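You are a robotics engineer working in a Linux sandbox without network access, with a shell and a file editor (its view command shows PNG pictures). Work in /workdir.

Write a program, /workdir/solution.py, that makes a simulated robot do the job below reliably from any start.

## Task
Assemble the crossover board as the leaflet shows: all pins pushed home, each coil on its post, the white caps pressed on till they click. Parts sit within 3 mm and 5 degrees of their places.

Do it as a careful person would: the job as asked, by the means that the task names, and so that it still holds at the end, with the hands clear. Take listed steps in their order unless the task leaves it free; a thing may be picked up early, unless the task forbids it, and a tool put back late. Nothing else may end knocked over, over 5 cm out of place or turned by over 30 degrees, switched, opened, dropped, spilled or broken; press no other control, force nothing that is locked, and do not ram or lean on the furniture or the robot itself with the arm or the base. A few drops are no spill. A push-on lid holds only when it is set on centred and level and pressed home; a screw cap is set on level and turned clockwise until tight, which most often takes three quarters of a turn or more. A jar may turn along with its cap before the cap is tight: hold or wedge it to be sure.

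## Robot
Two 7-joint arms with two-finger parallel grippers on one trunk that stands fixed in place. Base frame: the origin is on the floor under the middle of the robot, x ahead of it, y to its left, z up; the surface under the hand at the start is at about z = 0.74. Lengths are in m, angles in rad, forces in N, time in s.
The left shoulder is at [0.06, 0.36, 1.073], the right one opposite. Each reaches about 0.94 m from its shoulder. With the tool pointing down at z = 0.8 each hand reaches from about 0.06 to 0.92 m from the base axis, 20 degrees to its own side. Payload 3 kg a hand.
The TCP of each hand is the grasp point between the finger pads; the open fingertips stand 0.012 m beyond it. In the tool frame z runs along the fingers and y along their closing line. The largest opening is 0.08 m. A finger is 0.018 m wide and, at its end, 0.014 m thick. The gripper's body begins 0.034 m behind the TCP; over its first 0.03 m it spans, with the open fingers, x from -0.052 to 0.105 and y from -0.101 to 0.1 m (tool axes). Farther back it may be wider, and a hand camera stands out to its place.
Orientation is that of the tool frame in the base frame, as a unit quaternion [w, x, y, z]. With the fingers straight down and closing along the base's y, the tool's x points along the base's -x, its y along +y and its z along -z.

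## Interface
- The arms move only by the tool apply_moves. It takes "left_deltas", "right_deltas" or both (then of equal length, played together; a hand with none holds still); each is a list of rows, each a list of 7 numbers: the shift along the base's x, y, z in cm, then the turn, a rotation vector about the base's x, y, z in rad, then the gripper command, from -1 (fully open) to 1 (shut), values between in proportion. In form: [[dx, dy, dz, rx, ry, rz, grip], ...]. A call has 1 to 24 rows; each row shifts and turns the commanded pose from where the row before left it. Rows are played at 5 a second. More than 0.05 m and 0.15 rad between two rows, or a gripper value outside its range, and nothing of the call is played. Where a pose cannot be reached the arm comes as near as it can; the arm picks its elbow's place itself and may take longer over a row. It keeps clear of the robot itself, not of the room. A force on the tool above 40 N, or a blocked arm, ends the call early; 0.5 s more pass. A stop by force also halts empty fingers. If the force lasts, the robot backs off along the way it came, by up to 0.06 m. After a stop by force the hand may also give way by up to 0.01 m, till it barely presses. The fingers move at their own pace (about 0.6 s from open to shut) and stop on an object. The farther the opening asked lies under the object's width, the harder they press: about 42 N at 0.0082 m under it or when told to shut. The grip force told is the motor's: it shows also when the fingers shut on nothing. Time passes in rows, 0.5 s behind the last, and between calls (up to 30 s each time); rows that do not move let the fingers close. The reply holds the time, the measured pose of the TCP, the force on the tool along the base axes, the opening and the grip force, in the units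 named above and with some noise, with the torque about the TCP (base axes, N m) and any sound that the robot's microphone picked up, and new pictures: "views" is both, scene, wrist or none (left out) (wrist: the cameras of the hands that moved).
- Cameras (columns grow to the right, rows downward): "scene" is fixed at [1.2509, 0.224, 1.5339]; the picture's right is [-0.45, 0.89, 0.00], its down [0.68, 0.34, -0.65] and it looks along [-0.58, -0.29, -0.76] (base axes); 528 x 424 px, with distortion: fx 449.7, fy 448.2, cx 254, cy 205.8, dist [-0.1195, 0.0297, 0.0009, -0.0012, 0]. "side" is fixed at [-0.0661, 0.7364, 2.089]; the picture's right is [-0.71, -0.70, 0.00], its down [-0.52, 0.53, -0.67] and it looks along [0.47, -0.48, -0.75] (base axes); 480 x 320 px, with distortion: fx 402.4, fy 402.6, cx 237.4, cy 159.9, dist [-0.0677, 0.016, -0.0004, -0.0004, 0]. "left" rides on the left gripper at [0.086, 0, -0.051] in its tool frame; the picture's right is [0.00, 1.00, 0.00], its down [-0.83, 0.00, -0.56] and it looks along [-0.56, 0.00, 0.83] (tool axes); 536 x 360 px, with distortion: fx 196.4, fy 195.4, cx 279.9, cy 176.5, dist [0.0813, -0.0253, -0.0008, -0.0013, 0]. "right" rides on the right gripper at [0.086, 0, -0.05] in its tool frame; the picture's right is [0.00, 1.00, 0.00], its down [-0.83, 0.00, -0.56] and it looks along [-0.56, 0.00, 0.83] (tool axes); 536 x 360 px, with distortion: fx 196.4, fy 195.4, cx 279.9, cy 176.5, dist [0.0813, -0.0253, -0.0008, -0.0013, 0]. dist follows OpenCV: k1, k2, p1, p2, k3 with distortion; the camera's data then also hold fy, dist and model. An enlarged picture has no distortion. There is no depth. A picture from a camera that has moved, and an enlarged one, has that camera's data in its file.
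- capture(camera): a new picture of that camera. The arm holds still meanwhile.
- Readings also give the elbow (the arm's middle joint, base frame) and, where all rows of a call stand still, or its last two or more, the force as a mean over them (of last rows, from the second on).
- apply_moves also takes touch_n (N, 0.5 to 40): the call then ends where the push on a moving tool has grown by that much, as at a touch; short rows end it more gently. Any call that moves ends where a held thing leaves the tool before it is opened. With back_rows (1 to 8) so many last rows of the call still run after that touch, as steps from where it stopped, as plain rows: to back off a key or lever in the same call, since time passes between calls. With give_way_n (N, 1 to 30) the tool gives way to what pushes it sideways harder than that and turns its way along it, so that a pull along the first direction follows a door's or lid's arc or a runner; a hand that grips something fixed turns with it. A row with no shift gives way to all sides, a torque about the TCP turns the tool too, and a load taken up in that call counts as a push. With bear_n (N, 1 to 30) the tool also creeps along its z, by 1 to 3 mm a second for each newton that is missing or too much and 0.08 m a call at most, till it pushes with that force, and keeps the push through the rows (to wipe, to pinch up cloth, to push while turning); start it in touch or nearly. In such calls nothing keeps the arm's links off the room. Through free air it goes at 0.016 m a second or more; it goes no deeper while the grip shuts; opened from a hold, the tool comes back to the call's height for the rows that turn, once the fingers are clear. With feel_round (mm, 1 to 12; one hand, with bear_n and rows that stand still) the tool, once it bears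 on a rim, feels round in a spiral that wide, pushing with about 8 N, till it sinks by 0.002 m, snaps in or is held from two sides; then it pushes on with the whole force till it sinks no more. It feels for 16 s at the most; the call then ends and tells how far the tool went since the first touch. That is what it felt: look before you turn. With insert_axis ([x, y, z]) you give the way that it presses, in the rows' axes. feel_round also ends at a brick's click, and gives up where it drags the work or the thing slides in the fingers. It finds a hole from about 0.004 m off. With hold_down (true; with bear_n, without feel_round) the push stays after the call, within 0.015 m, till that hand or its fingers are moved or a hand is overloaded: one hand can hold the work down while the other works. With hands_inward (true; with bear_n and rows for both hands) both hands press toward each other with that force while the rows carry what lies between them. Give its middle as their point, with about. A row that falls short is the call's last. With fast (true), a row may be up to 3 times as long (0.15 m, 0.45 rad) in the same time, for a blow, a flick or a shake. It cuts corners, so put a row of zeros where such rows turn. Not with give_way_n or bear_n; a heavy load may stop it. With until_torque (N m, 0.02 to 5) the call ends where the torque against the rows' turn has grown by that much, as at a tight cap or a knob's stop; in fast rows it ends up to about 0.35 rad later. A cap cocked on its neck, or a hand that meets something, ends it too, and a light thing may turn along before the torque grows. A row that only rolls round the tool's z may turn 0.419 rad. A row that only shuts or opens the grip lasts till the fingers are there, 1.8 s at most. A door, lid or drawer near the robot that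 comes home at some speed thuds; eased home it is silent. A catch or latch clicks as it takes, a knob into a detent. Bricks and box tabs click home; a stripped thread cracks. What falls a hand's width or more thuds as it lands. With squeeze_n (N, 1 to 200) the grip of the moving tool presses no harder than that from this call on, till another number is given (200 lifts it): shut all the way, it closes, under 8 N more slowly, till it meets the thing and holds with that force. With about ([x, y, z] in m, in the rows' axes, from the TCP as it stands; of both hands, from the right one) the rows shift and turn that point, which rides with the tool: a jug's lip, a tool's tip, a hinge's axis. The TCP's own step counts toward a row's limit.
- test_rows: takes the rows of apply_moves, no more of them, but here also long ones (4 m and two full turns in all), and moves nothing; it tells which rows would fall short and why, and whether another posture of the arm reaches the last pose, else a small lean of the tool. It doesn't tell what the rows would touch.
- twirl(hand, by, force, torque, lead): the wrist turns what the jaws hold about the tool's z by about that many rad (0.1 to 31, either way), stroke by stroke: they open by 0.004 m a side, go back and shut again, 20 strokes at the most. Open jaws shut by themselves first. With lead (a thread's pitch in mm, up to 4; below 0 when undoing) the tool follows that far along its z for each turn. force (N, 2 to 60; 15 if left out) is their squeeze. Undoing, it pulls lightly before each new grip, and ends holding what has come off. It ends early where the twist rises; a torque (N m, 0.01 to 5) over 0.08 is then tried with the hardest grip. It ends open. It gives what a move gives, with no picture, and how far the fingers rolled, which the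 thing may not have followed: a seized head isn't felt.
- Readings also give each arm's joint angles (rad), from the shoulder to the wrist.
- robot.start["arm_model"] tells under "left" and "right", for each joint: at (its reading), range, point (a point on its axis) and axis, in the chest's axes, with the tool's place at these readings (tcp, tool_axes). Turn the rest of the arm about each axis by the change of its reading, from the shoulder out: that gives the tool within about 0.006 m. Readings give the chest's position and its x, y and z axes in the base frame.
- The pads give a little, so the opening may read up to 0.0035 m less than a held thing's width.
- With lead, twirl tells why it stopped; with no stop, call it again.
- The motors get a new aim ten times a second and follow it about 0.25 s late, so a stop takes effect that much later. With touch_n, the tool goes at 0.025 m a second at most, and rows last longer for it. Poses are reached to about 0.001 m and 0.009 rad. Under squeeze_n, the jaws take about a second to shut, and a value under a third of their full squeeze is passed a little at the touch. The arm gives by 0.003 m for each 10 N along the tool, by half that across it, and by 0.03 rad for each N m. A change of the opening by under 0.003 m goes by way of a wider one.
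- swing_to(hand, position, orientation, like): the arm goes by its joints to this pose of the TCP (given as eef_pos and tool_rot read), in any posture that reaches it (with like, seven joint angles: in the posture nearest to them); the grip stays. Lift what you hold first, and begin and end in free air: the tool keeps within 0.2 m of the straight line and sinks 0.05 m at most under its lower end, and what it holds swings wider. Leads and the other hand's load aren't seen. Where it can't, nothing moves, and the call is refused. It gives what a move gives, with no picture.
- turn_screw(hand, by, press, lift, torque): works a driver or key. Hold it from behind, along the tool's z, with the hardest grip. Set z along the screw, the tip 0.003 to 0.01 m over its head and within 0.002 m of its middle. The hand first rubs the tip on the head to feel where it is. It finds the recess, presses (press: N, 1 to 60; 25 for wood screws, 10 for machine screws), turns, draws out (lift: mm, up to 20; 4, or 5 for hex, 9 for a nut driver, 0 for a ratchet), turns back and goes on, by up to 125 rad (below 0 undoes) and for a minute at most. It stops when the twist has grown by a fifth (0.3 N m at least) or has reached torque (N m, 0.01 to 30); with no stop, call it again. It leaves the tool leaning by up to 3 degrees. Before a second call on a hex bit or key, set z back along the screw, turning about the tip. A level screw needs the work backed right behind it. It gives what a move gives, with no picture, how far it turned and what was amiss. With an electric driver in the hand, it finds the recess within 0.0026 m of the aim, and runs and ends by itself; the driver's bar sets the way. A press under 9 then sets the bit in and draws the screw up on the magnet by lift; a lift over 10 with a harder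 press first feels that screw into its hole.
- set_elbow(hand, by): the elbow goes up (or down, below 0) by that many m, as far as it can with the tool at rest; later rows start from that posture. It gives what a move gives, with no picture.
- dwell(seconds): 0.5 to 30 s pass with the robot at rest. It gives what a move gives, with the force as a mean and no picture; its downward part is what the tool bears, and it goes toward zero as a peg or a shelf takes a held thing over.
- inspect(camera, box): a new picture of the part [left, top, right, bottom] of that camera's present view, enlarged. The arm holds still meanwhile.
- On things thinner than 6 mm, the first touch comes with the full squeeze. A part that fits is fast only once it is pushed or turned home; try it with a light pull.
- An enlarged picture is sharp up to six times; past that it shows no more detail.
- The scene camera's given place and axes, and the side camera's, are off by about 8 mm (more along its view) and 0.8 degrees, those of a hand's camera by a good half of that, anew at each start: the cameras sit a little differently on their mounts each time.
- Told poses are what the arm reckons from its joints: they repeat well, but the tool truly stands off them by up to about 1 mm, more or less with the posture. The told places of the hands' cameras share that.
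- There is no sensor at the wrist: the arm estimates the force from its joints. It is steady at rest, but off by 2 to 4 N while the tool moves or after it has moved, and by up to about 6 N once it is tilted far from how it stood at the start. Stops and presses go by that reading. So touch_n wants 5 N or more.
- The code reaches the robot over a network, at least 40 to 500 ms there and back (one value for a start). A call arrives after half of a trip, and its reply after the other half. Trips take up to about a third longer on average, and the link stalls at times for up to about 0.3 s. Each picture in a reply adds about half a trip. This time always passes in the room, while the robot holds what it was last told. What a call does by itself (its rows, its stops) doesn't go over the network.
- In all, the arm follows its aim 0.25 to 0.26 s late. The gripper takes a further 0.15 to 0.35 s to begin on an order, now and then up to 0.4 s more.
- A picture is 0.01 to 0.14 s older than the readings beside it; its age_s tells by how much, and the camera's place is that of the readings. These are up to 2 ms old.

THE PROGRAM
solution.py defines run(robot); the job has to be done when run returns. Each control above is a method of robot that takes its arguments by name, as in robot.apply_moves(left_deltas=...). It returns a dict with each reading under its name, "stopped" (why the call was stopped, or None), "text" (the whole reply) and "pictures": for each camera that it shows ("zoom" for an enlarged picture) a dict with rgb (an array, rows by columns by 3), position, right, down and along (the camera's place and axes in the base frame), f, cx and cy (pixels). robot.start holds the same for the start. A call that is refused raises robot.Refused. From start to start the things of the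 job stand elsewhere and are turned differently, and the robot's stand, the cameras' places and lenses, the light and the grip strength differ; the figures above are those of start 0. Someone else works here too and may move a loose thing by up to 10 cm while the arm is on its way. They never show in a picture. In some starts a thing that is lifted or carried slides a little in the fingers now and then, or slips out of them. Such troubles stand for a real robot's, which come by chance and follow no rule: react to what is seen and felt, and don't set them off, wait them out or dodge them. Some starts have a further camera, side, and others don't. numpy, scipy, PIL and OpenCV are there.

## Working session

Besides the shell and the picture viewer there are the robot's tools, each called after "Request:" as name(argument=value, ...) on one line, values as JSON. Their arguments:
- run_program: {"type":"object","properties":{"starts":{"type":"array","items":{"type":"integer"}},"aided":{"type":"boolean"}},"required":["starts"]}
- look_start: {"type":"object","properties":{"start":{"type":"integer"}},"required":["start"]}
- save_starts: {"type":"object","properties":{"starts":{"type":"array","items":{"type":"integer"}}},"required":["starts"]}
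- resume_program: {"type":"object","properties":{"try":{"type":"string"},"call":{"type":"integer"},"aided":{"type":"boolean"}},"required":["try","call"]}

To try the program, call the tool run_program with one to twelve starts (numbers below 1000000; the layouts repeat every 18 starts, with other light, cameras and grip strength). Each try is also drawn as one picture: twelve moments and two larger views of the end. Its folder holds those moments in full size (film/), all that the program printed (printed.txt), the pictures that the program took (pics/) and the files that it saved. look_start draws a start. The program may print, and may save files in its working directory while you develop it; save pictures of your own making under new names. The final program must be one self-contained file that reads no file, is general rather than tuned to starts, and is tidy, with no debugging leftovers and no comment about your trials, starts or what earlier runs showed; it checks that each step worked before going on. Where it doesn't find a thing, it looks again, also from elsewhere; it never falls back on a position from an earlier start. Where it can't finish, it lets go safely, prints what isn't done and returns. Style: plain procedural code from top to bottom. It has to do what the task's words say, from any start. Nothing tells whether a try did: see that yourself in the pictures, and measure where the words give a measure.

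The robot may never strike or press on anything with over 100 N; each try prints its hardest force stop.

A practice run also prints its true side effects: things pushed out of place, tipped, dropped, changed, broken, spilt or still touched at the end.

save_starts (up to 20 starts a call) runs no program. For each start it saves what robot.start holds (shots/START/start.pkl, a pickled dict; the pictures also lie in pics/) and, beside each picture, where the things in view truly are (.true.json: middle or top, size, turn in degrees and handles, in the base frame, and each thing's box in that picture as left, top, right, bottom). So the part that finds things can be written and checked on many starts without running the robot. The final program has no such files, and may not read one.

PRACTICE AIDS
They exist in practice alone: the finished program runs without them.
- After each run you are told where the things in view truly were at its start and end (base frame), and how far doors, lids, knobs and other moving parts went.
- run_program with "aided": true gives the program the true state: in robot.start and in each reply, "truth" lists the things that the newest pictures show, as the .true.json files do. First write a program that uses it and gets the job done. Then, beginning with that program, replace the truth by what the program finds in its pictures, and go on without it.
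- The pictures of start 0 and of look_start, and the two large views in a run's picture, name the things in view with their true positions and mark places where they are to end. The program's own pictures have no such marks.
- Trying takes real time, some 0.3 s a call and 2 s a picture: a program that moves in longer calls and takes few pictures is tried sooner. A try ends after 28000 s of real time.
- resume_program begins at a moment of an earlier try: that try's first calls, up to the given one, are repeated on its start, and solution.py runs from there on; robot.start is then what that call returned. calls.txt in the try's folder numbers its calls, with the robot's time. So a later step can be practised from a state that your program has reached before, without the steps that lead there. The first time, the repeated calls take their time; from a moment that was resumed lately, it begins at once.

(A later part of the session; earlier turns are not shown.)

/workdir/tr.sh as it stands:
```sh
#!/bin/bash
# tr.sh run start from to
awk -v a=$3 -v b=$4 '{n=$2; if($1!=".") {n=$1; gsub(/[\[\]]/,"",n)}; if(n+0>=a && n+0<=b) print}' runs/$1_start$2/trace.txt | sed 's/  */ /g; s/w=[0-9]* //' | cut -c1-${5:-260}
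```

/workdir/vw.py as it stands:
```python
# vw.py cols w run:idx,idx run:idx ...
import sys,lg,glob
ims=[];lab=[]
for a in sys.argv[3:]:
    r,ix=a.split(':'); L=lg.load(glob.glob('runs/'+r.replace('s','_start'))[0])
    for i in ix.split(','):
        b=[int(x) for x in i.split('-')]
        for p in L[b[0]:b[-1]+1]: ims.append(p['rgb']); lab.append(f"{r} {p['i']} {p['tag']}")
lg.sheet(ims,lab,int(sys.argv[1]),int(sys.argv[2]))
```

Request:
run_program(starts=[244,245,246,247,248,249,250,251,252,253,254,255], aided=true)

```text
start 244: the program ran to its end; ended at 1061 s after 763 calls; force stops 0; side effects: xo c3 on the floor; picture: runs/023_start244/film.png
truly, at the start (base frame, m): large coil middle [0.823, 0.254, 0.751], turned -66.0 degrees; small coil middle [0.785, 0.333, 0.751], turned -119.0 degrees; medium coil middle [0.745, 0.23, 0.751], turned -94.0 degrees; white resistor middle [0.609, -0.237, 0.76], turned -82.0 degrees; green resistor middle [0.67, -0.305, 0.76], turned -82.0 degrees; white resistor middle [0.62, -0.312, 0.76], turned -82.0 degrees; red capacitor middle [0.758, -0.216, 0.768], turned -82.0 degrees; yellow capacitor middle [0.659, -0.23, 0.765], turned -82.0 degrees; blue capacitor middle [0.769, -0.291, 0.769], turned -82.0 degrees; yellow capacitor middle [0.719, -0.298, 0.765], turned -82.0 degrees; orange connector middle [0.708, -0.223, 0.761], turned -82.0 degrees; coil cap middle [0.63, 0.165, 0.746], turned -88.0 degrees; coil cap middle [0.731, 0.296, 0.746], turned -76.0 degrees; coil cap middle [0.668, 0.354, 0.746], turned -55.0 degrees; kitting block middle [0.689, -0.264, 0.748], turned -82.0 degrees; crossover board middle [0.745, -0.005, 0.764], turned -90.0 degrees
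truly, at the end (base frame, m): large coil middle [0.791, 0.086, 0.764], turned -80.0 degrees; small coil middle [0.792, -0.004, 0.764], turned -70.0 degrees; medium coil middle [0.792, -0.094, 0.764], turned 63.0 degrees; white resistor middle [0.737, -0.095, 0.758], turned -90.0 degrees; green resistor middle [0.737, -0.005, 0.758], turned -90.0 degrees; white resistor middle [0.737, 0.085, 0.758], turned -90.0 degrees; red capacitor middle [0.691, 0.094, 0.766], turned -90.0 degrees; yellow capacitor middle [0.691, 0.044, 0.765], turned -90.0 degrees; blue capacitor middle [1.059, 0.047, 0.011], turned -89.0 degrees; yellow capacitor middle [0.691, -0.049, 0.766], turned -90.0 degrees; orange connector middle [0.691, -0.101, 0.758], turned -90.0 degrees; coil cap middle [0.792, -0.094, 0.782], turned -59.0 degrees; coil cap middle [0.792, 0.086, 0.782], turned -150.0 degrees; coil cap middle [0.792, -0.004, 0.782], turned -117.0 degrees; kitting block middle [0.69, -0.264, 0.748], turned -82.0 degrees
FAILED C3 no blue capacitor was found

start 245: the program ran to its end; ended at 1308 s after 895 calls; force stops 0; side effects: none; picture: runs/023_start245/film.png
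truly, at the start (base frame, m): large coil middle [0.833, 0.2, 0.751], turned -74.0 degrees; small coil middle [0.716, 0.286, 0.751], turned -94.0 degrees; medium coil middle [0.75, 0.212, 0.751], turned -84.0 degrees; white resistor middle [0.695, -0.269, 0.76], turned -78.0 degrees; green resistor middle [0.761, -0.332, 0.76], turned -78.0 degrees; white resistor middle [0.712, -0.343, 0.76], turned -78.0 degrees; red capacitor middle [0.842, -0.237, 0.768], turned -78.0 degrees; yellow capacitor middle [0.744, -0.258, 0.765], turned -78.0 degrees; blue capacitor middle [0.858, -0.311, 0.769], turned -78.0 degrees; yellow capacitor middle [0.809, -0.322, 0.765], turned -78.0 degrees; orange connector middle [0.793, -0.247, 0.761], turned -78.0 degrees; coil cap middle [0.583, 0.081, 0.746], turned -91.0 degrees; coil cap middle [0.677, 0.188, 0.746], turned -98.0 degrees; coil cap middle [0.76, 0.325, 0.746], turned -94.0 degrees; crossover board middle [0.745, -0.005, 0.764], turned -90.0 degrees; kitting block middle [0.777, -0.29, 0.748], turned -78.0 degrees
truly, at the end (base frame, m): large coil middle [0.792, 0.085, 0.764], turned -89.0 degrees; small coil middle [0.792, -0.006, 0.764], turned -93.0 degrees; medium coil middle [0.792, -0.095, 0.764], turned -85.0 degrees; white resistor middle [0.737, 0.085, 0.758], turned -90.0 degrees; green resistor middle [0.737, -0.005, 0.758], turned -90.0 degrees; white resistor middle [0.737, -0.096, 0.758], turned -90.0 degrees; red capacitor middle [0.691, 0.093, 0.766], turned -90.0 degrees; yellow capacitor middle [0.691, 0.04, 0.762], turned -90.0 degrees; blue capacitor middle [0.691, -0.002, 0.766], turned -90.0 degrees; yellow capacitor middle [0.691, -0.046, 0.762], turned 90.0 degrees; orange connector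 middle [0.691, -0.101, 0.758], turned -90.0 degrees; coil cap middle [0.792, -0.095, 0.782], turned -76.0 degrees; coil cap middle [0.792, -0.005, 0.782], turned -61.0 degrees; coil cap middle [0.792, 0.085, 0.782], turned -110.0 degrees; kitting block middle [0.779, -0.29, 0.748], turned -78.0 degrees

start 246: the program ran to its end; ended at 1466 s after 896 calls; force stops 0; side effects: none; picture: runs/023_start246/film.png
truly, at the start (base frame, m): large coil middle [0.814, 0.265, 0.751], turned -125.0 degrees; small coil middle [0.689, 0.337, 0.751], turned -79.0 degrees; medium coil middle [0.709, 0.226, 0.751], turned -90.0 degrees; white resistor middle [0.654, -0.236, 0.76], turned -90.0 degrees; green resistor middle [0.704, -0.312, 0.76], turned -90.0 degrees; white resistor middle [0.654, -0.312, 0.76], turned -90.0 degrees; red capacitor middle [0.804, -0.236, 0.768], turned -90.0 degrees; yellow capacitor middle [0.704, -0.236, 0.765], turned -90.0 degrees; blue capacitor middle [0.804, -0.312, 0.769], turned -90.0 degrees; yellow capacitor middle [0.754, -0.312, 0.765], turned -90.0 degrees; orange connector middle [0.754, -0.236, 0.761], turned -90.0 degrees; coil cap middle [0.594, 0.104, 0.746], turned -86.0 degrees; coil cap middle [0.648, 0.26, 0.746], turned -92.0 degrees; coil cap middle [0.648, 0.187, 0.746], turned -118.0 degrees; kitting block middle [0.729, -0.274, 0.748], turned -90.0 degrees; crossover board middle [0.745, -0.005, 0.764], turned -90.0 degrees
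truly, at the end (base frame, m): large coil middle [0.792, 0.084, 0.764], turned 161.0 degrees; small coil middle [0.791, -0.005, 0.764], turned -64.0 degrees; medium coil middle [0.791, -0.095, 0.764], turned 105.0 degrees; white resistor middle [0.737, -0.095, 0.757], turned -90.0 degrees; green resistor middle [0.736, -0.006, 0.757], turned -90.0 degrees; white resistor middle [0.736, 0.085, 0.758], turned -90.0 degrees; red capacitor middle [0.69, 0.093, 0.766], turned -90.0 degrees; yellow capacitor middle [0.69, 0.041, 0.762], turned -90.0 degrees; blue capacitor middle [0.69, -0.002, 0.767], turned -90.0 degrees; yellow capacitor middle [0.69, -0.046, 0.762], turned 90.0 degrees; orange connector middle [0.691, -0.102, 0.759], turned 90.0 degrees; coil cap middle [0.792, -0.095, 0.782], turned -70.0 degrees; coil cap middle [0.791, -0.005, 0.782], turned -50.0 degrees; coil cap middle [0.791, 0.085, 0.782], turned -87.0 degrees; kitting block middle [0.731, -0.274, 0.748], turned -90.0 degrees

start 247: the program ran to its end; ended at 1625 s after 994 calls; force stops 0; side effects: none; picture: runs/023_start247/film.png
truly, at the start (base frame, m): large coil middle [0.823, 0.251, 0.751], turned -89.0 degrees; small coil middle [0.741, 0.328, 0.751], turned -63.0 degrees; medium coil middle [0.613, 0.147, 0.751], turned -124.0 degrees; white resistor middle [0.699, -0.275, 0.76], turned -91.0 degrees; green resistor middle [0.748, -0.351, 0.76], turned -91.0 degrees; white resistor middle [0.698, -0.351, 0.76], turned -91.0 degrees; red capacitor middle [0.849, -0.277, 0.768], turned -91.0 degrees; yellow capacitor middle [0.749, -0.275, 0.765], turned -91.0 degrees; blue capacitor middle [0.848, -0.353, 0.769], turned -91.0 degrees; yellow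 capacitor middle [0.798, -0.352, 0.765], turned -91.0 degrees; orange connector middle [0.799, -0.276, 0.761], turned -91.0 degrees; coil cap middle [0.682, 0.177, 0.746], turned -69.0 degrees; coil cap middle [0.72, 0.23, 0.746], turned -95.0 degrees; coil cap middle [0.668, 0.247, 0.746], turned -85.0 degrees; crossover board middle [0.745, -0.005, 0.764], turned -90.0 degrees; kitting block middle [0.773, -0.314, 0.748], turned -91.0 degrees
truly, at the end (base frame, m): large coil middle [0.792, 0.085, 0.764], turned -116.0 degrees; small coil middle [0.791, -0.005, 0.764], turned -63.0 degrees; medium coil middle [0.791, -0.096, 0.764], turned -178.0 degrees; white resistor middle [0.737, -0.095, 0.758], turned -90.0 degrees; green resistor middle [0.737, -0.005, 0.758], turned -90.0 degrees; white resistor middle [0.737, 0.085, 0.758], turned -90.0 degrees; red capacitor middle [0.691, 0.093, 0.766], turned -90.0 degrees; yellow capacitor middle [0.691, 0.041, 0.762], turned -90.0 degrees; blue capacitor middle [0.691, -0.002, 0.767], turned -90.0 degrees; yellow capacitor middle [0.691, -0.046, 0.762], turned -90.0 degrees; orange connector middle [0.691, -0.101, 0.759], turned 90.0 degrees; coil cap middle [0.792, -0.005, 0.782], turned -70.0 degrees; coil cap middle [0.792, 0.085, 0.782], turned 97.0 degrees; coil cap middle [0.792, -0.095, 0.782], turned -85.0 degrees; kitting block middle [0.773, -0.314, 0.748], turned -91.0 degrees

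start 248: the program ran to its end; ended at 965 s after 701 calls; force stops 0; side effects: none; picture: runs/023_start248/film.png
truly, at the start (base frame, m): large coil middle [0.838, 0.213, 0.751], turned -82.0 degrees; small coil middle [0.724, 0.282, 0.751], turned -81.0 degrees; medium coil middle [0.595, 0.135, 0.751], turned -91.0 degrees; white resistor middle [0.717, -0.213, 0.76], turned -112.0 degrees; green resistor middle [0.734, -0.302, 0.76], turned -112.0 degrees; white resistor middle [0.688, -0.283, 0.76], turned -112.0 degrees; red capacitor middle [0.856, -0.27, 0.768], turned -112.0 degrees; yellow capacitor middle [0.763, -0.232, 0.765], turned -112.0 degrees; blue capacitor middle [0.827, -0.34, 0.769], turned -112.0 degrees; yellow capacitor middle [0.781, -0.321, 0.765], turned -112.0 degrees; orange connector middle [0.809, -0.251, 0.761], turned -112.0 degrees; coil cap middle [0.626, 0.188, 0.746], turned -70.0 degrees; coil cap middle [0.609, 0.276, 0.746], turned -68.0 degrees; coil cap middle [0.672, 0.373, 0.746], turned -109.0 degrees; crossover board middle [0.745, -0.005, 0.764], turned -90.0 degrees; kitting block middle [0.772, -0.277, 0.748], turned -112.0 degrees
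truly, at the end (base frame, m): large coil middle [0.792, 0.085, 0.764], turned -63.0 degrees; small coil middle [0.792, -0.006, 0.764], turned -107.0 degrees; medium coil middle [0.792, -0.095, 0.764], turned -90.0 degrees; white resistor middle [0.736, -0.096, 0.758], turned -90.0 degrees; green resistor middle [0.737, -0.005, 0.758], turned -90.0 degrees; white resistor middle [0.737, 0.085, 0.758], turned -90.0 degrees; red capacitor middle [0.691, 0.092, 0.766], turned -90.0 degrees; yellow capacitor middle [0.691, 0.04, 0.762], turned -90.0 degrees; blue capacitor middle [0.69, -0.003, 0.767], turned -90.0 degrees; yellow capacitor middle [0.69, -0.047, 0.762], turned -90.0 degrees; orange connector middle [0.69, -0.102, 0.759], turned -90.0 degrees; coil cap middle [0.792, -0.005, 0.782], turned -71.0 degrees; coil cap middle [0.791, -0.095, 0.782], turned -53.0 degrees; coil cap middle [0.792, 0.085, 0.782], turned -123.0 degrees; kitting block middle [0.772, -0.277, 0.748], turned -112.0 degrees

start 249: the program ran to its end; ended at 1779 s after 1143 calls; force stops 0; side effects: none; picture: runs/023_start249/film.png
truly, at the start (base frame, m): large coil middle [0.853, 0.207, 0.751], turned -120.0 degrees; small coil middle [0.781, 0.349, 0.751], turned -56.0 degrees; medium coil middle [0.589, 0.084, 0.751], turned -64.0 degrees; white resistor middle [0.653, -0.265, 0.76], turned -98.0 degrees; green resistor middle [0.693, -0.347, 0.76], turned -98.0 degrees; white resistor middle [0.643, -0.34, 0.76], turned -98.0 degrees; red capacitor middle [0.802, -0.285, 0.768], turned -98.0 degrees; yellow capacitor middle [0.703, -0.272, 0.765], turned -98.0 degrees; blue capacitor middle [0.792, -0.36, 0.769], turned -98.0 degrees; yellow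 capacitor middle [0.742, -0.354, 0.765], turned -98.0 degrees; orange connector middle [0.752, -0.278, 0.761], turned -98.0 degrees; coil cap middle [0.684, 0.247, 0.746], turned -97.0 degrees; coil cap middle [0.594, 0.266, 0.746], turned -56.0 degrees; coil cap middle [0.753, 0.291, 0.746], turned -58.0 degrees; crossover board middle [0.745, -0.005, 0.764], turned -90.0 degrees; kitting block middle [0.722, -0.313, 0.748], turned -98.0 degrees
truly, at the end (base frame, m): large coil middle [0.791, 0.086, 0.764], turned -120.0 degrees; small coil middle [0.791, -0.004, 0.764], turned -41.0 degrees; medium coil middle [0.791, -0.095, 0.764], turned -49.0 degrees; white resistor middle [0.737, -0.095, 0.758], turned -90.0 degrees; green resistor middle [0.736, -0.005, 0.758], turned -90.0 degrees; white resistor middle [0.736, 0.085, 0.758], turned -90.0 degrees; red capacitor middle [0.69, 0.093, 0.766], turned -90.0 degrees; yellow capacitor middle [0.69, 0.041, 0.762], turned -90.0 degrees; blue capacitor middle [0.69, -0.002, 0.767], turned -90.0 degrees; yellow capacitor middle [0.691, -0.046, 0.762], turned -90.0 degrees; orange connector middle [0.691, -0.101, 0.759], turned -90.0 degrees; coil cap middle [0.791, -0.005, 0.782], turned -97.0 degrees; coil cap middle [0.792, -0.095, 0.782], turned -55.0 degrees; coil cap middle [0.791, 0.085, 0.782], turned -37.0 degrees; kitting block middle [0.722, -0.312, 0.748], turned -98.0 degrees

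start 250: the program ran to its end; ended at 1059 s after 743 calls; force stops 0; side effects: none; picture: runs/023_start250/film.png
truly, at the start (base frame, m): large coil middle [0.859, 0.2, 0.751], turned -94.0 degrees; small coil middle [0.723, 0.343, 0.751], turned -62.0 degrees; medium coil middle [0.713, 0.193, 0.751], turned -91.0 degrees; white resistor middle [0.648, -0.263, 0.76], turned -95.0 degrees; green resistor middle [0.691, -0.343, 0.76], turned -95.0 degrees; white resistor middle [0.641, -0.339, 0.76], turned -95.0 degrees; red capacitor middle [0.797, -0.276, 0.768], turned -95.0 degrees; yellow capacitor middle [0.698, -0.268, 0.765], turned -95.0 degrees; blue capacitor middle [0.791, -0.352, 0.769], turned -95.0 degrees; yellow capacitor middle [0.741, -0.348, 0.765], turned -95.0 degrees; orange connector middle [0.748, -0.272, 0.761], turned -95.0 degrees; coil cap middle [0.56, 0.212, 0.746], turned -121.0 degrees; coil cap middle [0.606, 0.258, 0.746], turned -85.0 degrees; coil cap middle [0.619, 0.302, 0.746], turned -129.0 degrees; kitting block middle [0.719, -0.308, 0.748], turned -95.0 degrees; crossover board middle [0.745, -0.005, 0.764], turned -90.0 degrees
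truly, at the end (base frame, m): large coil middle [0.791, 0.085, 0.764], turned -119.0 degrees; small coil middle [0.791, -0.004, 0.764], turned -46.0 degrees; medium coil middle [0.792, -0.095, 0.764], turned -75.0 degrees; white resistor middle [0.737, -0.095, 0.758], turned -90.0 degrees; green resistor middle [0.736, -0.005, 0.757], turned -90.0 degrees; white resistor middle [0.736, 0.085, 0.758], turned -90.0 degrees; red capacitor middle [0.69, 0.093, 0.766], turned -90.0 degrees; yellow capacitor middle [0.69, 0.041, 0.762], turned -90.0 degrees; blue capacitor middle [0.69, -0.002, 0.767], turned -90.0 degrees; yellow capacitor middle [0.691, -0.046, 0.762], turned -90.0 degrees; orange connector middle [0.691, -0.101, 0.758], turned 90.0 degrees; coil cap middle [0.792, -0.095, 0.782], turned -90.0 degrees; coil cap middle [0.791, -0.005, 0.782], turned -84.0 degrees; coil cap middle [0.791, 0.085, 0.782], turned -137.0 degrees; kitting block middle [0.72, -0.308, 0.748], turned -95.0 degrees

start 251: the program ran to its end; ended at 1144 s after 833 calls; force stops 0; side effects: none; picture: runs/023_start251/film.png
truly, at the start (base frame, m): large coil middle [0.869, 0.187, 0.751], turned -84.0 degrees; small coil middle [0.734, 0.349, 0.751], turned -96.0 degrees; medium coil middle [0.776, 0.206, 0.751], turned -84.0 degrees; white resistor middle [0.605, -0.314, 0.76], turned -66.0 degrees; green resistor middle [0.681, -0.363, 0.76], turned -66.0 degrees; white resistor middle [0.635, -0.383, 0.76], turned -66.0 degrees; red capacitor middle [0.743, -0.254, 0.768], turned -66.0 degrees; yellow capacitor middle [0.651, -0.294, 0.765], turned -66.0 degrees; blue capacitor middle [0.773, -0.323, 0.769], turned -66.0 degrees; yellow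 capacitor middle [0.727, -0.343, 0.765], turned -66.0 degrees; orange connector middle [0.697, -0.274, 0.761], turned -66.0 degrees; coil cap middle [0.706, 0.222, 0.746], turned -94.0 degrees; coil cap middle [0.559, 0.264, 0.746], turned -71.0 degrees; coil cap middle [0.551, 0.326, 0.746], turned -90.0 degrees; kitting block middle [0.689, -0.318, 0.748], turned -66.0 degrees
truly, at the end (base frame, m): large coil middle [0.792, 0.086, 0.764], turned -122.0 degrees; small coil middle [0.791, -0.004, 0.764], turned -85.0 degrees; medium coil middle [0.791, -0.094, 0.764], turned 144.0 degrees; white resistor middle [0.736, 0.085, 0.758], turned -90.0 degrees; green resistor middle [0.736, -0.005, 0.759], turned -90.0 degrees; white resistor middle [0.736, -0.095, 0.758], turned -90.0 degrees; red capacitor middle [0.69, 0.093, 0.766], turned -90.0 degrees; yellow capacitor middle [0.69, 0.041, 0.762], turned -90.0 degrees; blue capacitor middle [0.69, -0.002, 0.767], turned 90.0 degrees; yellow capacitor middle [0.69, -0.046, 0.762], turned -90.0 degrees; orange connector middle [0.69, -0.101, 0.759], turned -90.0 degrees; coil cap middle [0.791, 0.085, 0.782], turned -109.0 degrees; coil cap middle [0.791, -0.005, 0.782], turned -71.0 degrees; coil cap middle [0.791, -0.095, 0.782], turned -155.0 degrees; kitting block middle [0.69, -0.318, 0.748], turned -67.0 degrees

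start 252: the program ran to its end; ended at 1059 s after 792 calls; force stops 0; side effects: none; picture: runs/023_start252/film.png
truly, at the start (base frame, m): large coil middle [0.831, 0.256, 0.751], turned -77.0 degrees; small coil middle [0.746, 0.33, 0.751], turned -83.0 degrees; medium coil middle [0.741, 0.218, 0.751], turned -68.0 degrees; white resistor middle [0.721, -0.272, 0.76], turned -92.0 degrees; green resistor middle [0.768, -0.35, 0.76], turned -92.0 degrees; white resistor middle [0.718, -0.348, 0.76], turned -92.0 degrees; red capacitor middle [0.871, -0.278, 0.768], turned -92.0 degrees; yellow capacitor middle [0.771, -0.274, 0.765], turned -92.0 degrees; blue capacitor middle [0.868, -0.354, 0.769], turned -92.0 degrees; yellow capacitor middle [0.818, -0.352, 0.765], turned -92.0 degrees; orange connector middle [0.821, -0.276, 0.761], turned -92.0 degrees; coil cap middle [0.587, 0.205, 0.746], turned -94.0 degrees; coil cap middle [0.632, 0.242, 0.746], turned -91.0 degrees; coil cap middle [0.623, 0.294, 0.746], turned -69.0 degrees; crossover board middle [0.745, -0.005, 0.764], turned -90.0 degrees; kitting block middle [0.795, -0.313, 0.748], turned -92.0 degrees
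truly, at the end (base frame, m): large coil middle [0.791, 0.086, 0.764], turned -46.0 degrees; small coil middle [0.791, -0.004, 0.764], turned -78.0 degrees; medium coil middle [0.793, -0.095, 0.764], turned 128.0 degrees; white resistor middle [0.737, -0.095, 0.758], turned -90.0 degrees; green resistor middle [0.737, -0.005, 0.758], turned -90.0 degrees; white resistor middle [0.737, 0.085, 0.758], turned -90.0 degrees; red capacitor middle [0.691, 0.093, 0.766], turned -90.0 degrees; yellow capacitor middle [0.691, 0.041, 0.762], turned -90.0 degrees; blue capacitor middle [0.691, -0.002, 0.766], turned -90.0 degrees; yellow capacitor middle [0.691, -0.046, 0.762], turned -90.0 degrees; orange connector middle [0.691, -0.101, 0.759], turned -90.0 degrees; coil cap middle [0.792, -0.095, 0.782], turned -154.0 degrees; coil cap middle [0.792, 0.085, 0.782], turned -106.0 degrees; coil cap middle [0.792, -0.005, 0.782], turned -69.0 degrees; kitting block middle [0.794, -0.313, 0.748], turned -92.0 degrees

start 253: the program ran to its end; ended at 1348 s after 800 calls; force stops 0; side effects: none; picture: runs/023_start253/film.png
truly, at the start (base frame, m): large coil middle [0.88, 0.195, 0.751], turned -99.0 degrees; small coil middle [0.838, 0.28, 0.751], turned -69.0 degrees; medium coil middle [0.744, 0.221, 0.751], turned -120.0 degrees; white resistor middle [0.644, -0.275, 0.76], turned -82.0 degrees; green resistor middle [0.705, -0.343, 0.76], turned -82.0 degrees; white resistor middle [0.655, -0.351, 0.76], turned -82.0 degrees; red capacitor middle [0.793, -0.254, 0.768], turned -82.0 degrees; yellow capacitor middle [0.694, -0.268, 0.765], turned -82.0 degrees; blue capacitor middle [0.804, -0.329, 0.769], turned -82.0 degrees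; yellow capacitor middle [0.754, -0.336, 0.765], turned -82.0 degrees; orange connector middle [0.743, -0.261, 0.761], turned -82.0 degrees; coil cap middle [0.599, 0.123, 0.746], turned -68.0 degrees; coil cap middle [0.751, 0.327, 0.746], turned -71.0 degrees; coil cap middle [0.596, 0.212, 0.746], turned -88.0 degrees; kitting block middle [0.724, -0.302, 0.748], turned -82.0 degrees; crossover board middle [0.745, -0.005, 0.764], turned -90.0 degrees
truly, at the end (base frame, m): large coil middle [0.792, 0.085, 0.764], turned -129.0 degrees; small coil middle [0.791, -0.005, 0.764], turned -86.0 degrees; medium coil middle [0.791, -0.096, 0.764], turned -158.0 degrees; white resistor middle [0.737, 0.084, 0.758], turned -90.0 degrees; green resistor middle [0.737, -0.005, 0.758], turned -90.0 degrees; white resistor middle [0.736, -0.095, 0.758], turned -90.0 degrees; red capacitor middle [0.691, 0.092, 0.766], turned -90.0 degrees; yellow capacitor middle [0.691, 0.04, 0.762], turned -90.0 degrees; blue capacitor middle [0.691, -0.002, 0.767], turned 90.0 degrees; yellow capacitor middle [0.69, -0.046, 0.762], turned -90.0 degrees; orange connector middle [0.69, -0.101, 0.759], turned 90.0 degrees; coil cap middle [0.792, -0.005, 0.782], turned -68.0 degrees; coil cap middle [0.792, 0.085, 0.782], turned -96.0 degrees; coil cap middle [0.791, -0.095, 0.782], turned -116.0 degrees; kitting block middle [0.723, -0.302, 0.748], turned -82.0 degrees

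start 254: the program ran to its end; ended at 1317 s after 866 calls; force stops 0; side effects: none; picture: runs/023_start254/film.png
truly, at the start (base frame, m): large coil middle [0.837, 0.192, 0.751], turned -92.0 degrees; small coil middle [0.789, 0.291, 0.751], turned -83.0 degrees; medium coil middle [0.716, 0.201, 0.751], turned -81.0 degrees; white resistor middle [0.617, -0.242, 0.76], turned -112.0 degrees; green resistor middle [0.635, -0.332, 0.76], turned -112.0 degrees; white resistor middle [0.588, -0.313, 0.76], turned -112.0 degrees; red capacitor middle [0.756, -0.299, 0.768], turned -112.0 degrees; yellow capacitor middle [0.663, -0.261, 0.765], turned -112.0 degrees; blue capacitor middle [0.727, -0.369, 0.769], turned -112.0 degrees; yellow capacitor middle [0.681, -0.35, 0.765], turned -112.0 degrees; orange connector middle [0.709, -0.28, 0.761], turned -112.0 degrees; coil cap middle [0.557, 0.204, 0.746], turned -98.0 degrees; coil cap middle [0.61, 0.228, 0.746], turned -111.0 degrees; coil cap middle [0.658, 0.216, 0.746], turned -124.0 degrees; kitting block middle [0.672, -0.306, 0.748], turned -112.0 degrees; crossover board middle [0.745, -0.005, 0.764], turned -90.0 degrees
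truly, at the end (base frame, m): large coil middle [0.792, 0.085, 0.764], turned -107.0 degrees; small coil middle [0.791, -0.005, 0.764], turned -69.0 degrees; medium coil middle [0.791, -0.095, 0.764], turned -83.0 degrees; white resistor middle [0.737, -0.095, 0.758], turned -90.0 degrees; green resistor middle [0.736, -0.005, 0.758], turned -90.0 degrees; white resistor middle [0.736, 0.085, 0.758], turned -90.0 degrees; red capacitor middle [0.69, 0.093, 0.766], turned -90.0 degrees; yellow capacitor middle [0.69, 0.041, 0.762], turned -90.0 degrees; blue capacitor middle [0.69, -0.002, 0.767], turned -90.0 degrees; yellow capacitor middle [0.69, -0.046, 0.762], turned -90.0 degrees; orange connector middle [0.691, -0.101, 0.758], turned -90.0 degrees; coil cap middle [0.792, -0.095, 0.782], turned -70.0 degrees; coil cap middle [0.791, -0.005, 0.782], turned -111.0 degrees; coil cap middle [0.791, 0.085, 0.782], turned -109.0 degrees; kitting block middle [0.672, -0.306, 0.748], turned -112.0 degrees

start 255: the program ran to its end; ended at 1103 s after 719 calls; force stops 0; side effects: none; picture: runs/023_start255/film.png
truly, at the start (base frame, m): large coil middle [0.812, 0.211, 0.751], turned -79.0 degrees; small coil middle [0.707, 0.193, 0.751], turned -54.0 degrees; medium coil middle [0.602, 0.15, 0.751], turned -108.0 degrees; white resistor middle [0.652, -0.218, 0.76], turned -127.0 degrees; green resistor middle [0.646, -0.309, 0.76], turned -127.0 degrees; white resistor middle [0.606, -0.279, 0.76], turned -127.0 degrees; red capacitor middle [0.771, -0.309, 0.768], turned -127.0 degrees; yellow capacitor middle [0.692, -0.248, 0.765], turned -127.0 degrees; blue capacitor middle [0.726, -0.369, 0.769], turned -127.0 degrees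; yellow capacitor middle [0.686, -0.339, 0.765], turned -127.0 degrees; orange connector middle [0.731, -0.279, 0.761], turned -127.0 degrees; coil cap middle [0.724, 0.247, 0.746], turned -61.0 degrees; coil cap middle [0.582, 0.25, 0.746], turned -109.0 degrees; coil cap middle [0.634, 0.274, 0.746], turned -83.0 degrees; kitting block middle [0.689, -0.294, 0.748], turned -127.0 degrees; crossover board middle [0.745, -0.005, 0.764], turned -90.0 degrees
truly, at the end (base frame, m): large coil middle [0.791, 0.085, 0.764], turned -33.0 degrees; small coil middle [0.791, -0.005, 0.764], turned -54.0 degrees; medium coil middle [0.792, -0.095, 0.764], turned -17.0 degrees; white resistor middle [0.737, -0.095, 0.757], turned -90.0 degrees; green resistor middle [0.737, -0.005, 0.758], turned -90.0 degrees; white resistor middle [0.736, 0.085, 0.758], turned 90.0 degrees; red capacitor middle [0.69, 0.093, 0.766], turned -90.0 degrees; yellow capacitor middle [0.691, -0.046, 0.762], turned -90.0 degrees; blue capacitor middle [0.691, -0.001, 0.767], turned -90.0 degrees; yellow capacitor middle [0.691, 0.041, 0.762], turned -90.0 degrees; orange connector middle [0.691, -0.101, 0.758], turned -90.0 degrees; coil cap middle [0.792, 0.085, 0.782], turned -68.0 degrees; coil cap middle [0.792, -0.095, 0.782], turned -160.0 degrees; coil cap middle [0.792, -0.005, 0.782], turned -83.0 degrees; kitting block middle [0.688, -0.294, 0.748], turned -127.0 degrees
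```

```bash
cd /workdir; python3 sm.py 23 330; grep -v '^   \.' runs/023_start244/trace.txt | awk '/STEP C3/{f=1} /STEP C1/{f=0} f' | grep -v "block" | cut -c1-230
```

```text
244 END 1060.9 14  | C3:DROP exam p35 0.95 z0.83 seat-xr felt5.4 slid5(q0.49) felt-3.7 slid8(q0.31) exam p43 0.86 z-0. openTIGHT-xl exam p49 0.94 z-0. stan-xr slid2(q1.0) LOST FAILED | medium:near q0.0 p72 exam p74 0.94 z1. seat-xl | small:DROP exam p83 0.89 z1. seat-yl near q0.47 p86 | cap-medium:DROP exam p96 0.84 z1. seat-xr | cap-small:DROP e
245 END 1307.8 14  | R1:DROP exam p17 0.97 z0. lyin-xl slid-2(q0.93) exam p23 0.98 z-0. stan-xr exam p29 0.96 z1. seat-yr slid-2(q0.89) | R2:DROP exam p37 0.95 z1. seat-yr | R3:DROP exam p45 0.91 z-0. lyin-zr exam p51 0.99 z-0. stan-xr exam p57 0.99 z1. seat-yr | C4:DROP exam p68 0.95 z-0. lyin-zr exam p74 0.96 z-0. stan-xr exam p80 0.93 z1. seat
246 END 1466.0 14  | C4:DROP exam p29 0.97 z-0. lyin-zr exam p35 0.94 z-0. stan-xr exam p41 0.90 z1. seat-yr | J1:DROP exam p49 0.92 z-0. lyin-zr exam p54 0.89 z-0. openTIGHT-zr exam p70 0.91 z0. lyin-zl exam p76 0.90 z-0. stan-xr exam p82 0.94 z1. seat-yr | C3:DROP exam p90 0.88 z-0. stan-xr slid8(q0.56) exam p96 0.82 z1. seat-xr | cap-small:DRO
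247 END 1625.0 14  | J1:DROP exam p32 0.82 z-1. open-yr exam p43 0.98 z-1. lyin-xr exam p49 0.94 z-0. stan-xr exam p55 0.97 z1. seat-yr | C3:DROP exam p63 0.82 z0. stan-yr exam p69 0.81 z1. seat-xr | C1:DROP exam p77 1.00 z0.11 stan-xr exam p83 0.87 z1. seat-yr | medium:LOST exam p91 0.94 z1. seat-yr | large:DROP exam p104 0.96 z1. seat-xl | cap-
248 END 965.0 14  | R2:DROP exam p20 0.85 z0. lyin-xr exam p26 0.98 z0. stan-xr exam p32 0.99 z1. seat-yr | J1:DROP exam p49 0.98 z1. seat-yr | C3:DROP exam p57 0.93 z0.53 stan-xr exam p63 0.85 z1. seat-xr | small:DROP exam p78 0.94 z1. seat-yl | large:DROP exam p87 0.94 z1. seat-yl
249 END 1778.5 14  | R2:DROP exam p20 0.94 z0. lyin-zr exam p26 0.95 z0. stan-xr exam p32 0.89 z1. seat-yr | J1:DROP exam p49 0.93 z-0. stan-xr slid3(q1.0) exam p55 0.90 z1. seat-yr | C3:DROP exam p63 0.84 z-0. stan-xr slid4(q1.0) exam p69 0.71 z1. seat-yr | C1:DROP exam p77 0.85 z0. lyin-xl exam p82 0.90 z0. lyin-xl exam p87 0.91 z0. lyin-xl exa
250 END 1057.4 14  | R1:DROP exam p17 0.91 z0. lyin-xr exam p23 0.99 z-0. stan-xr exam p29 0.98 z1. seat-yr | R2:DROP exam p37 0.95 z1. seat-yr | C4:slid-4(q0.9) | J1:DROP exam p54 0.93 z-0. lyin-zr exam p60 0.92 z-0. stan-xr exam p66 0.81 z1. seat-yr | medium:slid-3(q0.57) | large:DROP exam p88 0.97 z1. seat-xl | cap-medium:DROP exam p97 1.00 z1
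251 END 1143.5 14  | R3:DROP exam p23 0.90 z0.02 lyin-zr exam p29 0.97 z-0. stan-xr exam p35 0.89 z1. seat-yr slid-2(q0.81) | C2:DROP exam p43 0.96 z-0. stan-yr exam p49 0.87 z1. seat-yr | C3:DROP exam p63 0.90 z-0. lyin-zr exam p69 0.92 z-0. stan-yr exam p75 0.79 z1. seat-yr | medium:near q0.07 p84 exam p86 0.94 z1. seat-yl | small:DROP exam p95
252 END 1059.3 14  | R3:slid-2(q0.73) | J1:DROP exam p32 0.91 z0. lyin-xr exam p48 0.94 z-0. stan-xr exam p54 0.94 z1. seat-yr | C1:DROP exam p65 0.88 z0.99 stan-xr exam p70 0.95 z0.99 stan-xr exam p76 0.83 z1. seat-yr LOST exam p81 0.84 z1. seat-yr | small:DROP exam p93 0.95 z1. seat-xl | large:DROP exam p102 0.97 z0.99 seat-yl | cap-medium:DROP
253 END 1346.5 14  | R3:slid-2(q0.8) | J1:DROP exam p35 0.80 z0. lyin-zr exam p40 0.83 z0. lyin-xr exam p45 0.89 z0. stan-xr exam p51 0.93 z1. seat-yr | C3:DROP exam p59 0.92 z0. stan-yr exam p65 0.79 z1. seat-yr felt6.6 felt6.6 | medium:DROP exam p78 0.91 z1. TR seat-xr | small:LOST exam p87 0.95 z1. seat-yl | cap-medium:DROP exam p100 0.96 z1. 
254 END 1316.4 14  | C2:DROP exam p26 0.94 z-0. lyin-xr exam p32 0.89 z0. stan-xr exam p38 0.89 z1. seat-yr | C3:DROP exam p52 0.71 z1. seat-yr | C1:DROP exam p60 0.92 z-0.99 open-yl exam p66 0.89 z-1. lyin-xr exam p72 0.96 z-0. stan-xr exam p78 0.84 z1. seat-yr | cap-medium:DROP exam p98 1.00 z0. stan-xr slid3(q0.91) exam p104 1.00 z1. seat-yr |
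255 END 1101.2 14  | R1:DROP exam p17 0.95 z0. stan-xr exam p23 0.99 z1. seat-yr | C4:DROP exam p40 0.99 z1. seat-yr | C3:DROP exam p51 0.91 z0. lyin-yr exam p57 0.96 z-0. stan-yr exam p63 0.87 z1. seat-yr felt4.7 | medium:felt-0.3 | large:slid-0(q0.44) | cap-medium:DROP exam p87 0.93 z1. seat-yr | cap-large:DROP exam p98 0.91 z1. seat-yl
[198] STEP C3
[202] seen p32 red ca 0.760 -0.216 q0.97; blue c 0.772 -0.293 q0.93
[203] plan seat y right blue capacitor [ 0.772 -0.293  0.771] tw0.83 lean-0 roll0 -> [ 0.693 -0.003  0.768] tw0.27 lean-0 roll0 tilt0 [0.3]
[208] near p33 [-1.   0.9  0. ] 0.0deg q0.86 err=[ 1.7 -0.7  0.9] true yaw -82.0 tilt 0
[213] DROP C3 [ 0.72  -0.104  0.84 ]
[220] seen p34 red ca 0.760 -0.216 q0.88; blue c 0.722 -0.104 q0.83?
[231] ends blue capacitor [0.14  0.137] [0.59 2.55]
[231] examined p35 blue capacitor [ 0.7229 -0.1032  0.7741] z [0.55 0.03 0.83] x [-0.35  0.91  0.2 ] q0.95 err=[ 1.9 -1.3  1.1] true yaw -87.0 tilt 34
[232] plan seat x right blue capacitor [ 0.738 -0.102  0.791] tw-0.31 lean-15 roll-0 -> [ 0.696 -0.004  0.794] tw-0.88 lean19 roll0 tilt0 [4.6]
[237] near p38 [0.7 0.2 0. ] 0.6deg q0.96 err=[ 2.6 -1.1  1.1] true yaw -87.0 tilt 34
[248] hold p39 [-0.   0.4 -0. ] 0.0deg q0.78 gap0.0207 err=[ 1.3 -0.7  1.2] true yaw -111.0 tilt 1
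[248] holes [[-0.01, -0.57, 0.0], [-0.06, -0.58, 0.0]]
[251] touch 7.8 False
[252] felt [-1.8 -2.4  5.4] False
[255] hold p40 [ 0.  -0.2  4.9] 0.0deg q0.49 gap0.0207 err=[-4.   0.1  5.2] true yaw -104.0 tilt 16
[255] holes [[-0.3, -0.52, 0.0], [-0.36, -0.55, 0.0]]
[257] touch 5.9 False
[258] felt [-5.5 -2.  -3.7] False
[263] hold p41 [ 0.  -0.4  7.9] 0.0deg q0.31 gap0.0207 err=[-15.3   2.4 -10.1] true yaw -102.0 tilt 89
[263] pressed -21.4 False
[271] seen p42 blue c 0.698 -0.008 q0.64?
[282] ends blue capacitor [0.106 0.225] [1.57 1.57]
[282] examined p43 blue capacitor [ 0.7003 -0.0074  0.7648] z [-0.98  0.2  -0.  ] x [ 0.2   0.97 -0.14] q0.86 err=[ 1.8 -1.1  0.8] true yaw -103.0 tilt 90
[287] plan openTIGHT x left blue capacitor [ 0.715 -0.01   0.772] tw-0.31 lean-3 roll0 -> [ 0.605 -0.044  0.759] tw0.61 lean-3 roll0 tilt90 [3.9, 2.1]
[289] near p46 [-2.1  0.4  0. ] 0.5deg q0.96 err=[-0.4 -0.8  0.8] true yaw -103.0 tilt 90
[297] hold p47 [-0.  -1.2  0.1] 0.0deg q0.94 gap0.0203 err=[-1.   0.   1.4] true yaw -162.0 tilt 89
[300] touch 0.6 False
[308] seen p48 blue c 0.602 -0.031 q0.66?
[321] ends blue capacitor [0.056 0.172] [1.57 1.57]
[321] examined p49 blue capacitor [ 0.6033 -0.0301  0.7513] z [-0.31  0.95 -0.  ] x [ 0.93  0.31 -0.21] q0.94 err=[ 1.4 -0.5  0.3] true yaw -162.0 tilt 90
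[322] plan stan x right blue capacitor [ 0.603 -0.03   0.758] tw-1.80 lean24 roll-0 -> [ 0.614 -0.236  0.776] tw-0.29 lean-55 roll-0 tilt11 [3.5]
[330] near p52 [-0.5  0.1  0. ] -0.3deg q0.94 err=[ 0.9 -0.3  0.3] true yaw -162.0 tilt 90
[347] hold p53 [ 0.  -0.3  2.2] 0.0deg q1.00 gap0.0207 err=[ 0.4 -1.5  2.4] true yaw -84.0 tilt 12
[349] STOP stopped in row 1 (right hand): the held thing left the tool; the commanded pose is now the measured one
[349] touch 7.3 False
[360] seen p54 
[365] seen p55 red ca 0.759 -0.217 q0.93
[371] seen p56 
[381] seen p57 large  0.824 0.254 q1.00; medium 0.744 0.229 q1.00; cap 0.631 0.163 q1.00; cap 0.730 0.295 q1.00; cap 0.667 0.352 q1.00; small  0.784 0.333 q0.98
[391] seen p58 
[399] seen p59 
[406] seen p60 
[409] seen p61 
[412] seen p62 red ca 0.759 -0.216 q0.96
[415] seen p63 
[421] seen p64 medium 0.745 0.231 q0.99; cap 0.631 0.163 q1.00; cap 0.731 0.297 q0.99
[424] seen p65 cap 0.669 0.354 q0.99; cap 0.732 0.296 q1.00
[427] seen p66 large  0.823 0.254 q1.00; medium 0.744 0.230 q1.00; cap 0.730 0.296 q1.00
[430] seen p67 small  0.786 0.333 q1.00; cap 0.733 0.295 q0.97
[430] FAILED C3 no blue capacitor was found
```

```bash
cd /workdir; ./tr.sh 023 244 328 352 250; python3 vw.py 3 536 023s244:38-41 023s244:43-43 023s244:52-55
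```

```text
 . 328 t=475.0 r n=4 [0.6035, -0.0309, 0.8027] F=[-1.5, 3.8, -2.2] gap=0.032 elb=-0.11 q6=0.81 
 . 329 t=476.0 ELBOW r [0.6034, -0.0311, 0.8025] [0.2239, -0.135, 1.2441] None
 . 330 picture 52 pick
[330] near p52 [-0.5 0.1 0. ] -0.3deg q0.94 err=[ 0.9 -0.3 0.3] true yaw -162.0 tilt 90
 . 331 t=479.1 r n=12 {'touch_n': 8} [0.6028, -0.0298, 0.7579] F=[-1.1, 3.4, -1.2] gap=0.032 elb=-0.11 q6=0.76 
 . 332 t=480.9 r n=4 [0.6028, -0.0299, 0.7578] F=[-1.1, 3.1, -1.5] gap=0.0207 elb=-0.11 q6=0.76 
 . 333 t=482.8 r n=7 [0.6029, -0.0296, 0.8363] F=[-1.2, 3.3, -1.3] gap=0.0207 elb=-0.12 q6=0.86 
 . 334 t=483.9 r n=2 [0.6038, -0.0437, 0.8397] F=[-0.4, 2.6, -2.5] gap=0.0207 elb=-0.14 q6=0.84 
 . 335 t=484.9 r n=1 [0.6047, -0.0576, 0.8395] F=[-1.9, 1.3, -1.9] gap=0.0207 elb=-0.15 q6=0.84 
 . 336 t=485.8 r n=1 [0.6053, -0.0708, 0.8392] F=[-0.6, 2.3, 0.3] gap=0.0207 elb=-0.17 q6=0.85 
 . 337 t=486.9 r n=2 [0.6069, -0.099, 0.8395] F=[-1.4, 3.8, -1.0] gap=0.0207 elb=-0.20 q6=0.94 
 . 338 t=487.8 r n=2 [0.6076, -0.1262, 0.8392] F=[-3.3, 3.6, -2.0] gap=0.0207 elb=-0.22 q6=1.08 
 . 339 t=488.7 r n=1 [0.6086, -0.1402, 0.8394] F=[-1.8, 4.2, -1.4] gap=0.0207 elb=-0.23 q6=1.17 
 . 340 t=489.6 r n=1 [0.6095, -0.1542, 0.8391] F=[-2.1, 4.0, -1.3] gap=0.0207 elb=-0.24 q6=1.27 
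 . 341 t=490.5 r n=1 [0.6101, -0.1681, 0.8392] F=[-2.5, 2.4, -2.3] gap=0.0207 elb=-0.25 q6=1.37 
 . 342 t=491.4 r n=1 [0.6111, -0.1817, 0.8398] F=[-2.6, 4.1, -2.5] gap=0.0207 elb=-0.26 q6=1.48 
 . 343 t=492.2 r n=1 [0.6113, -0.1947, 0.8398] F=[-2.7, 3.8, -2.2] gap=0.0207 elb=-0.27 q6=1.59 
 . 344 t=493.0 r n=1 [0.6123, -0.2089, 0.8399] F=[-1.8, 6.2, -1.1] gap=0.0207 elb=-0.28 q6=1.71 
 . 345 t=493.7 r n=1 [0.6126, -0.2231, 0.8398] F=[-2.6, 3.1, -1.5] gap=0.0207 elb=-0.29 q6=1.82 
 . 346 t=494.8 r n=2 [0.613, -0.2366, 0.84] F=[-0.1, 4.3, -2.2] gap=0.0207 elb=-0.29 q6=1.95 
 . 347 picture 53 deliver
[347] hold p53 [ 0. -0.3 2.2] 0.0deg q1.00 gap0.0207 err=[ 0.4 -1.5 2.4] true yaw -84.0 tilt 12
 . 348 t=498.3 r n=14 {'touch_n': 8} [0.6145, -0.2361, 0.7816] F=[-2.1, 4.8, -2.2] gap=0.0 elb=-0.29 q6=1.90 
 . 349 t=499.3 r n=1 [0.6145, -0.236, 0.7817] F=[-2.1, 5.1, -2.0] gap=0.0 elb=-0.29 q6=1.90 heard: thud, thud | stopped in row 1 (right hand): the held thing left the tool; the commanded pose is now the measured one
[349] STOP stopped in row 1 (right hand): the held thing left the tool; the commanded pose is now the measured one
[349] touch 7.3 False
 . 350 t=500.9 r n=5 [0.6138, -0.2359, 0.8412] F=[-1.3, 3.6, -0.9] gap=0.0 elb=-0.30 q6=1.97 
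 . 351 t=502.2 r n=4 [0.6144, -0.2354, 0.8424] F=[-0.4, 6.1, -0.9] gap=0.0 elb=-0.28 q6=1.99 
 . 352 t=504.2 r n=4 [0.6144, -0.2355, 0.8424] F=[-0.9, 6.0, -0.4] gap=0.03 elb=-0.28 q6=1.99 
```

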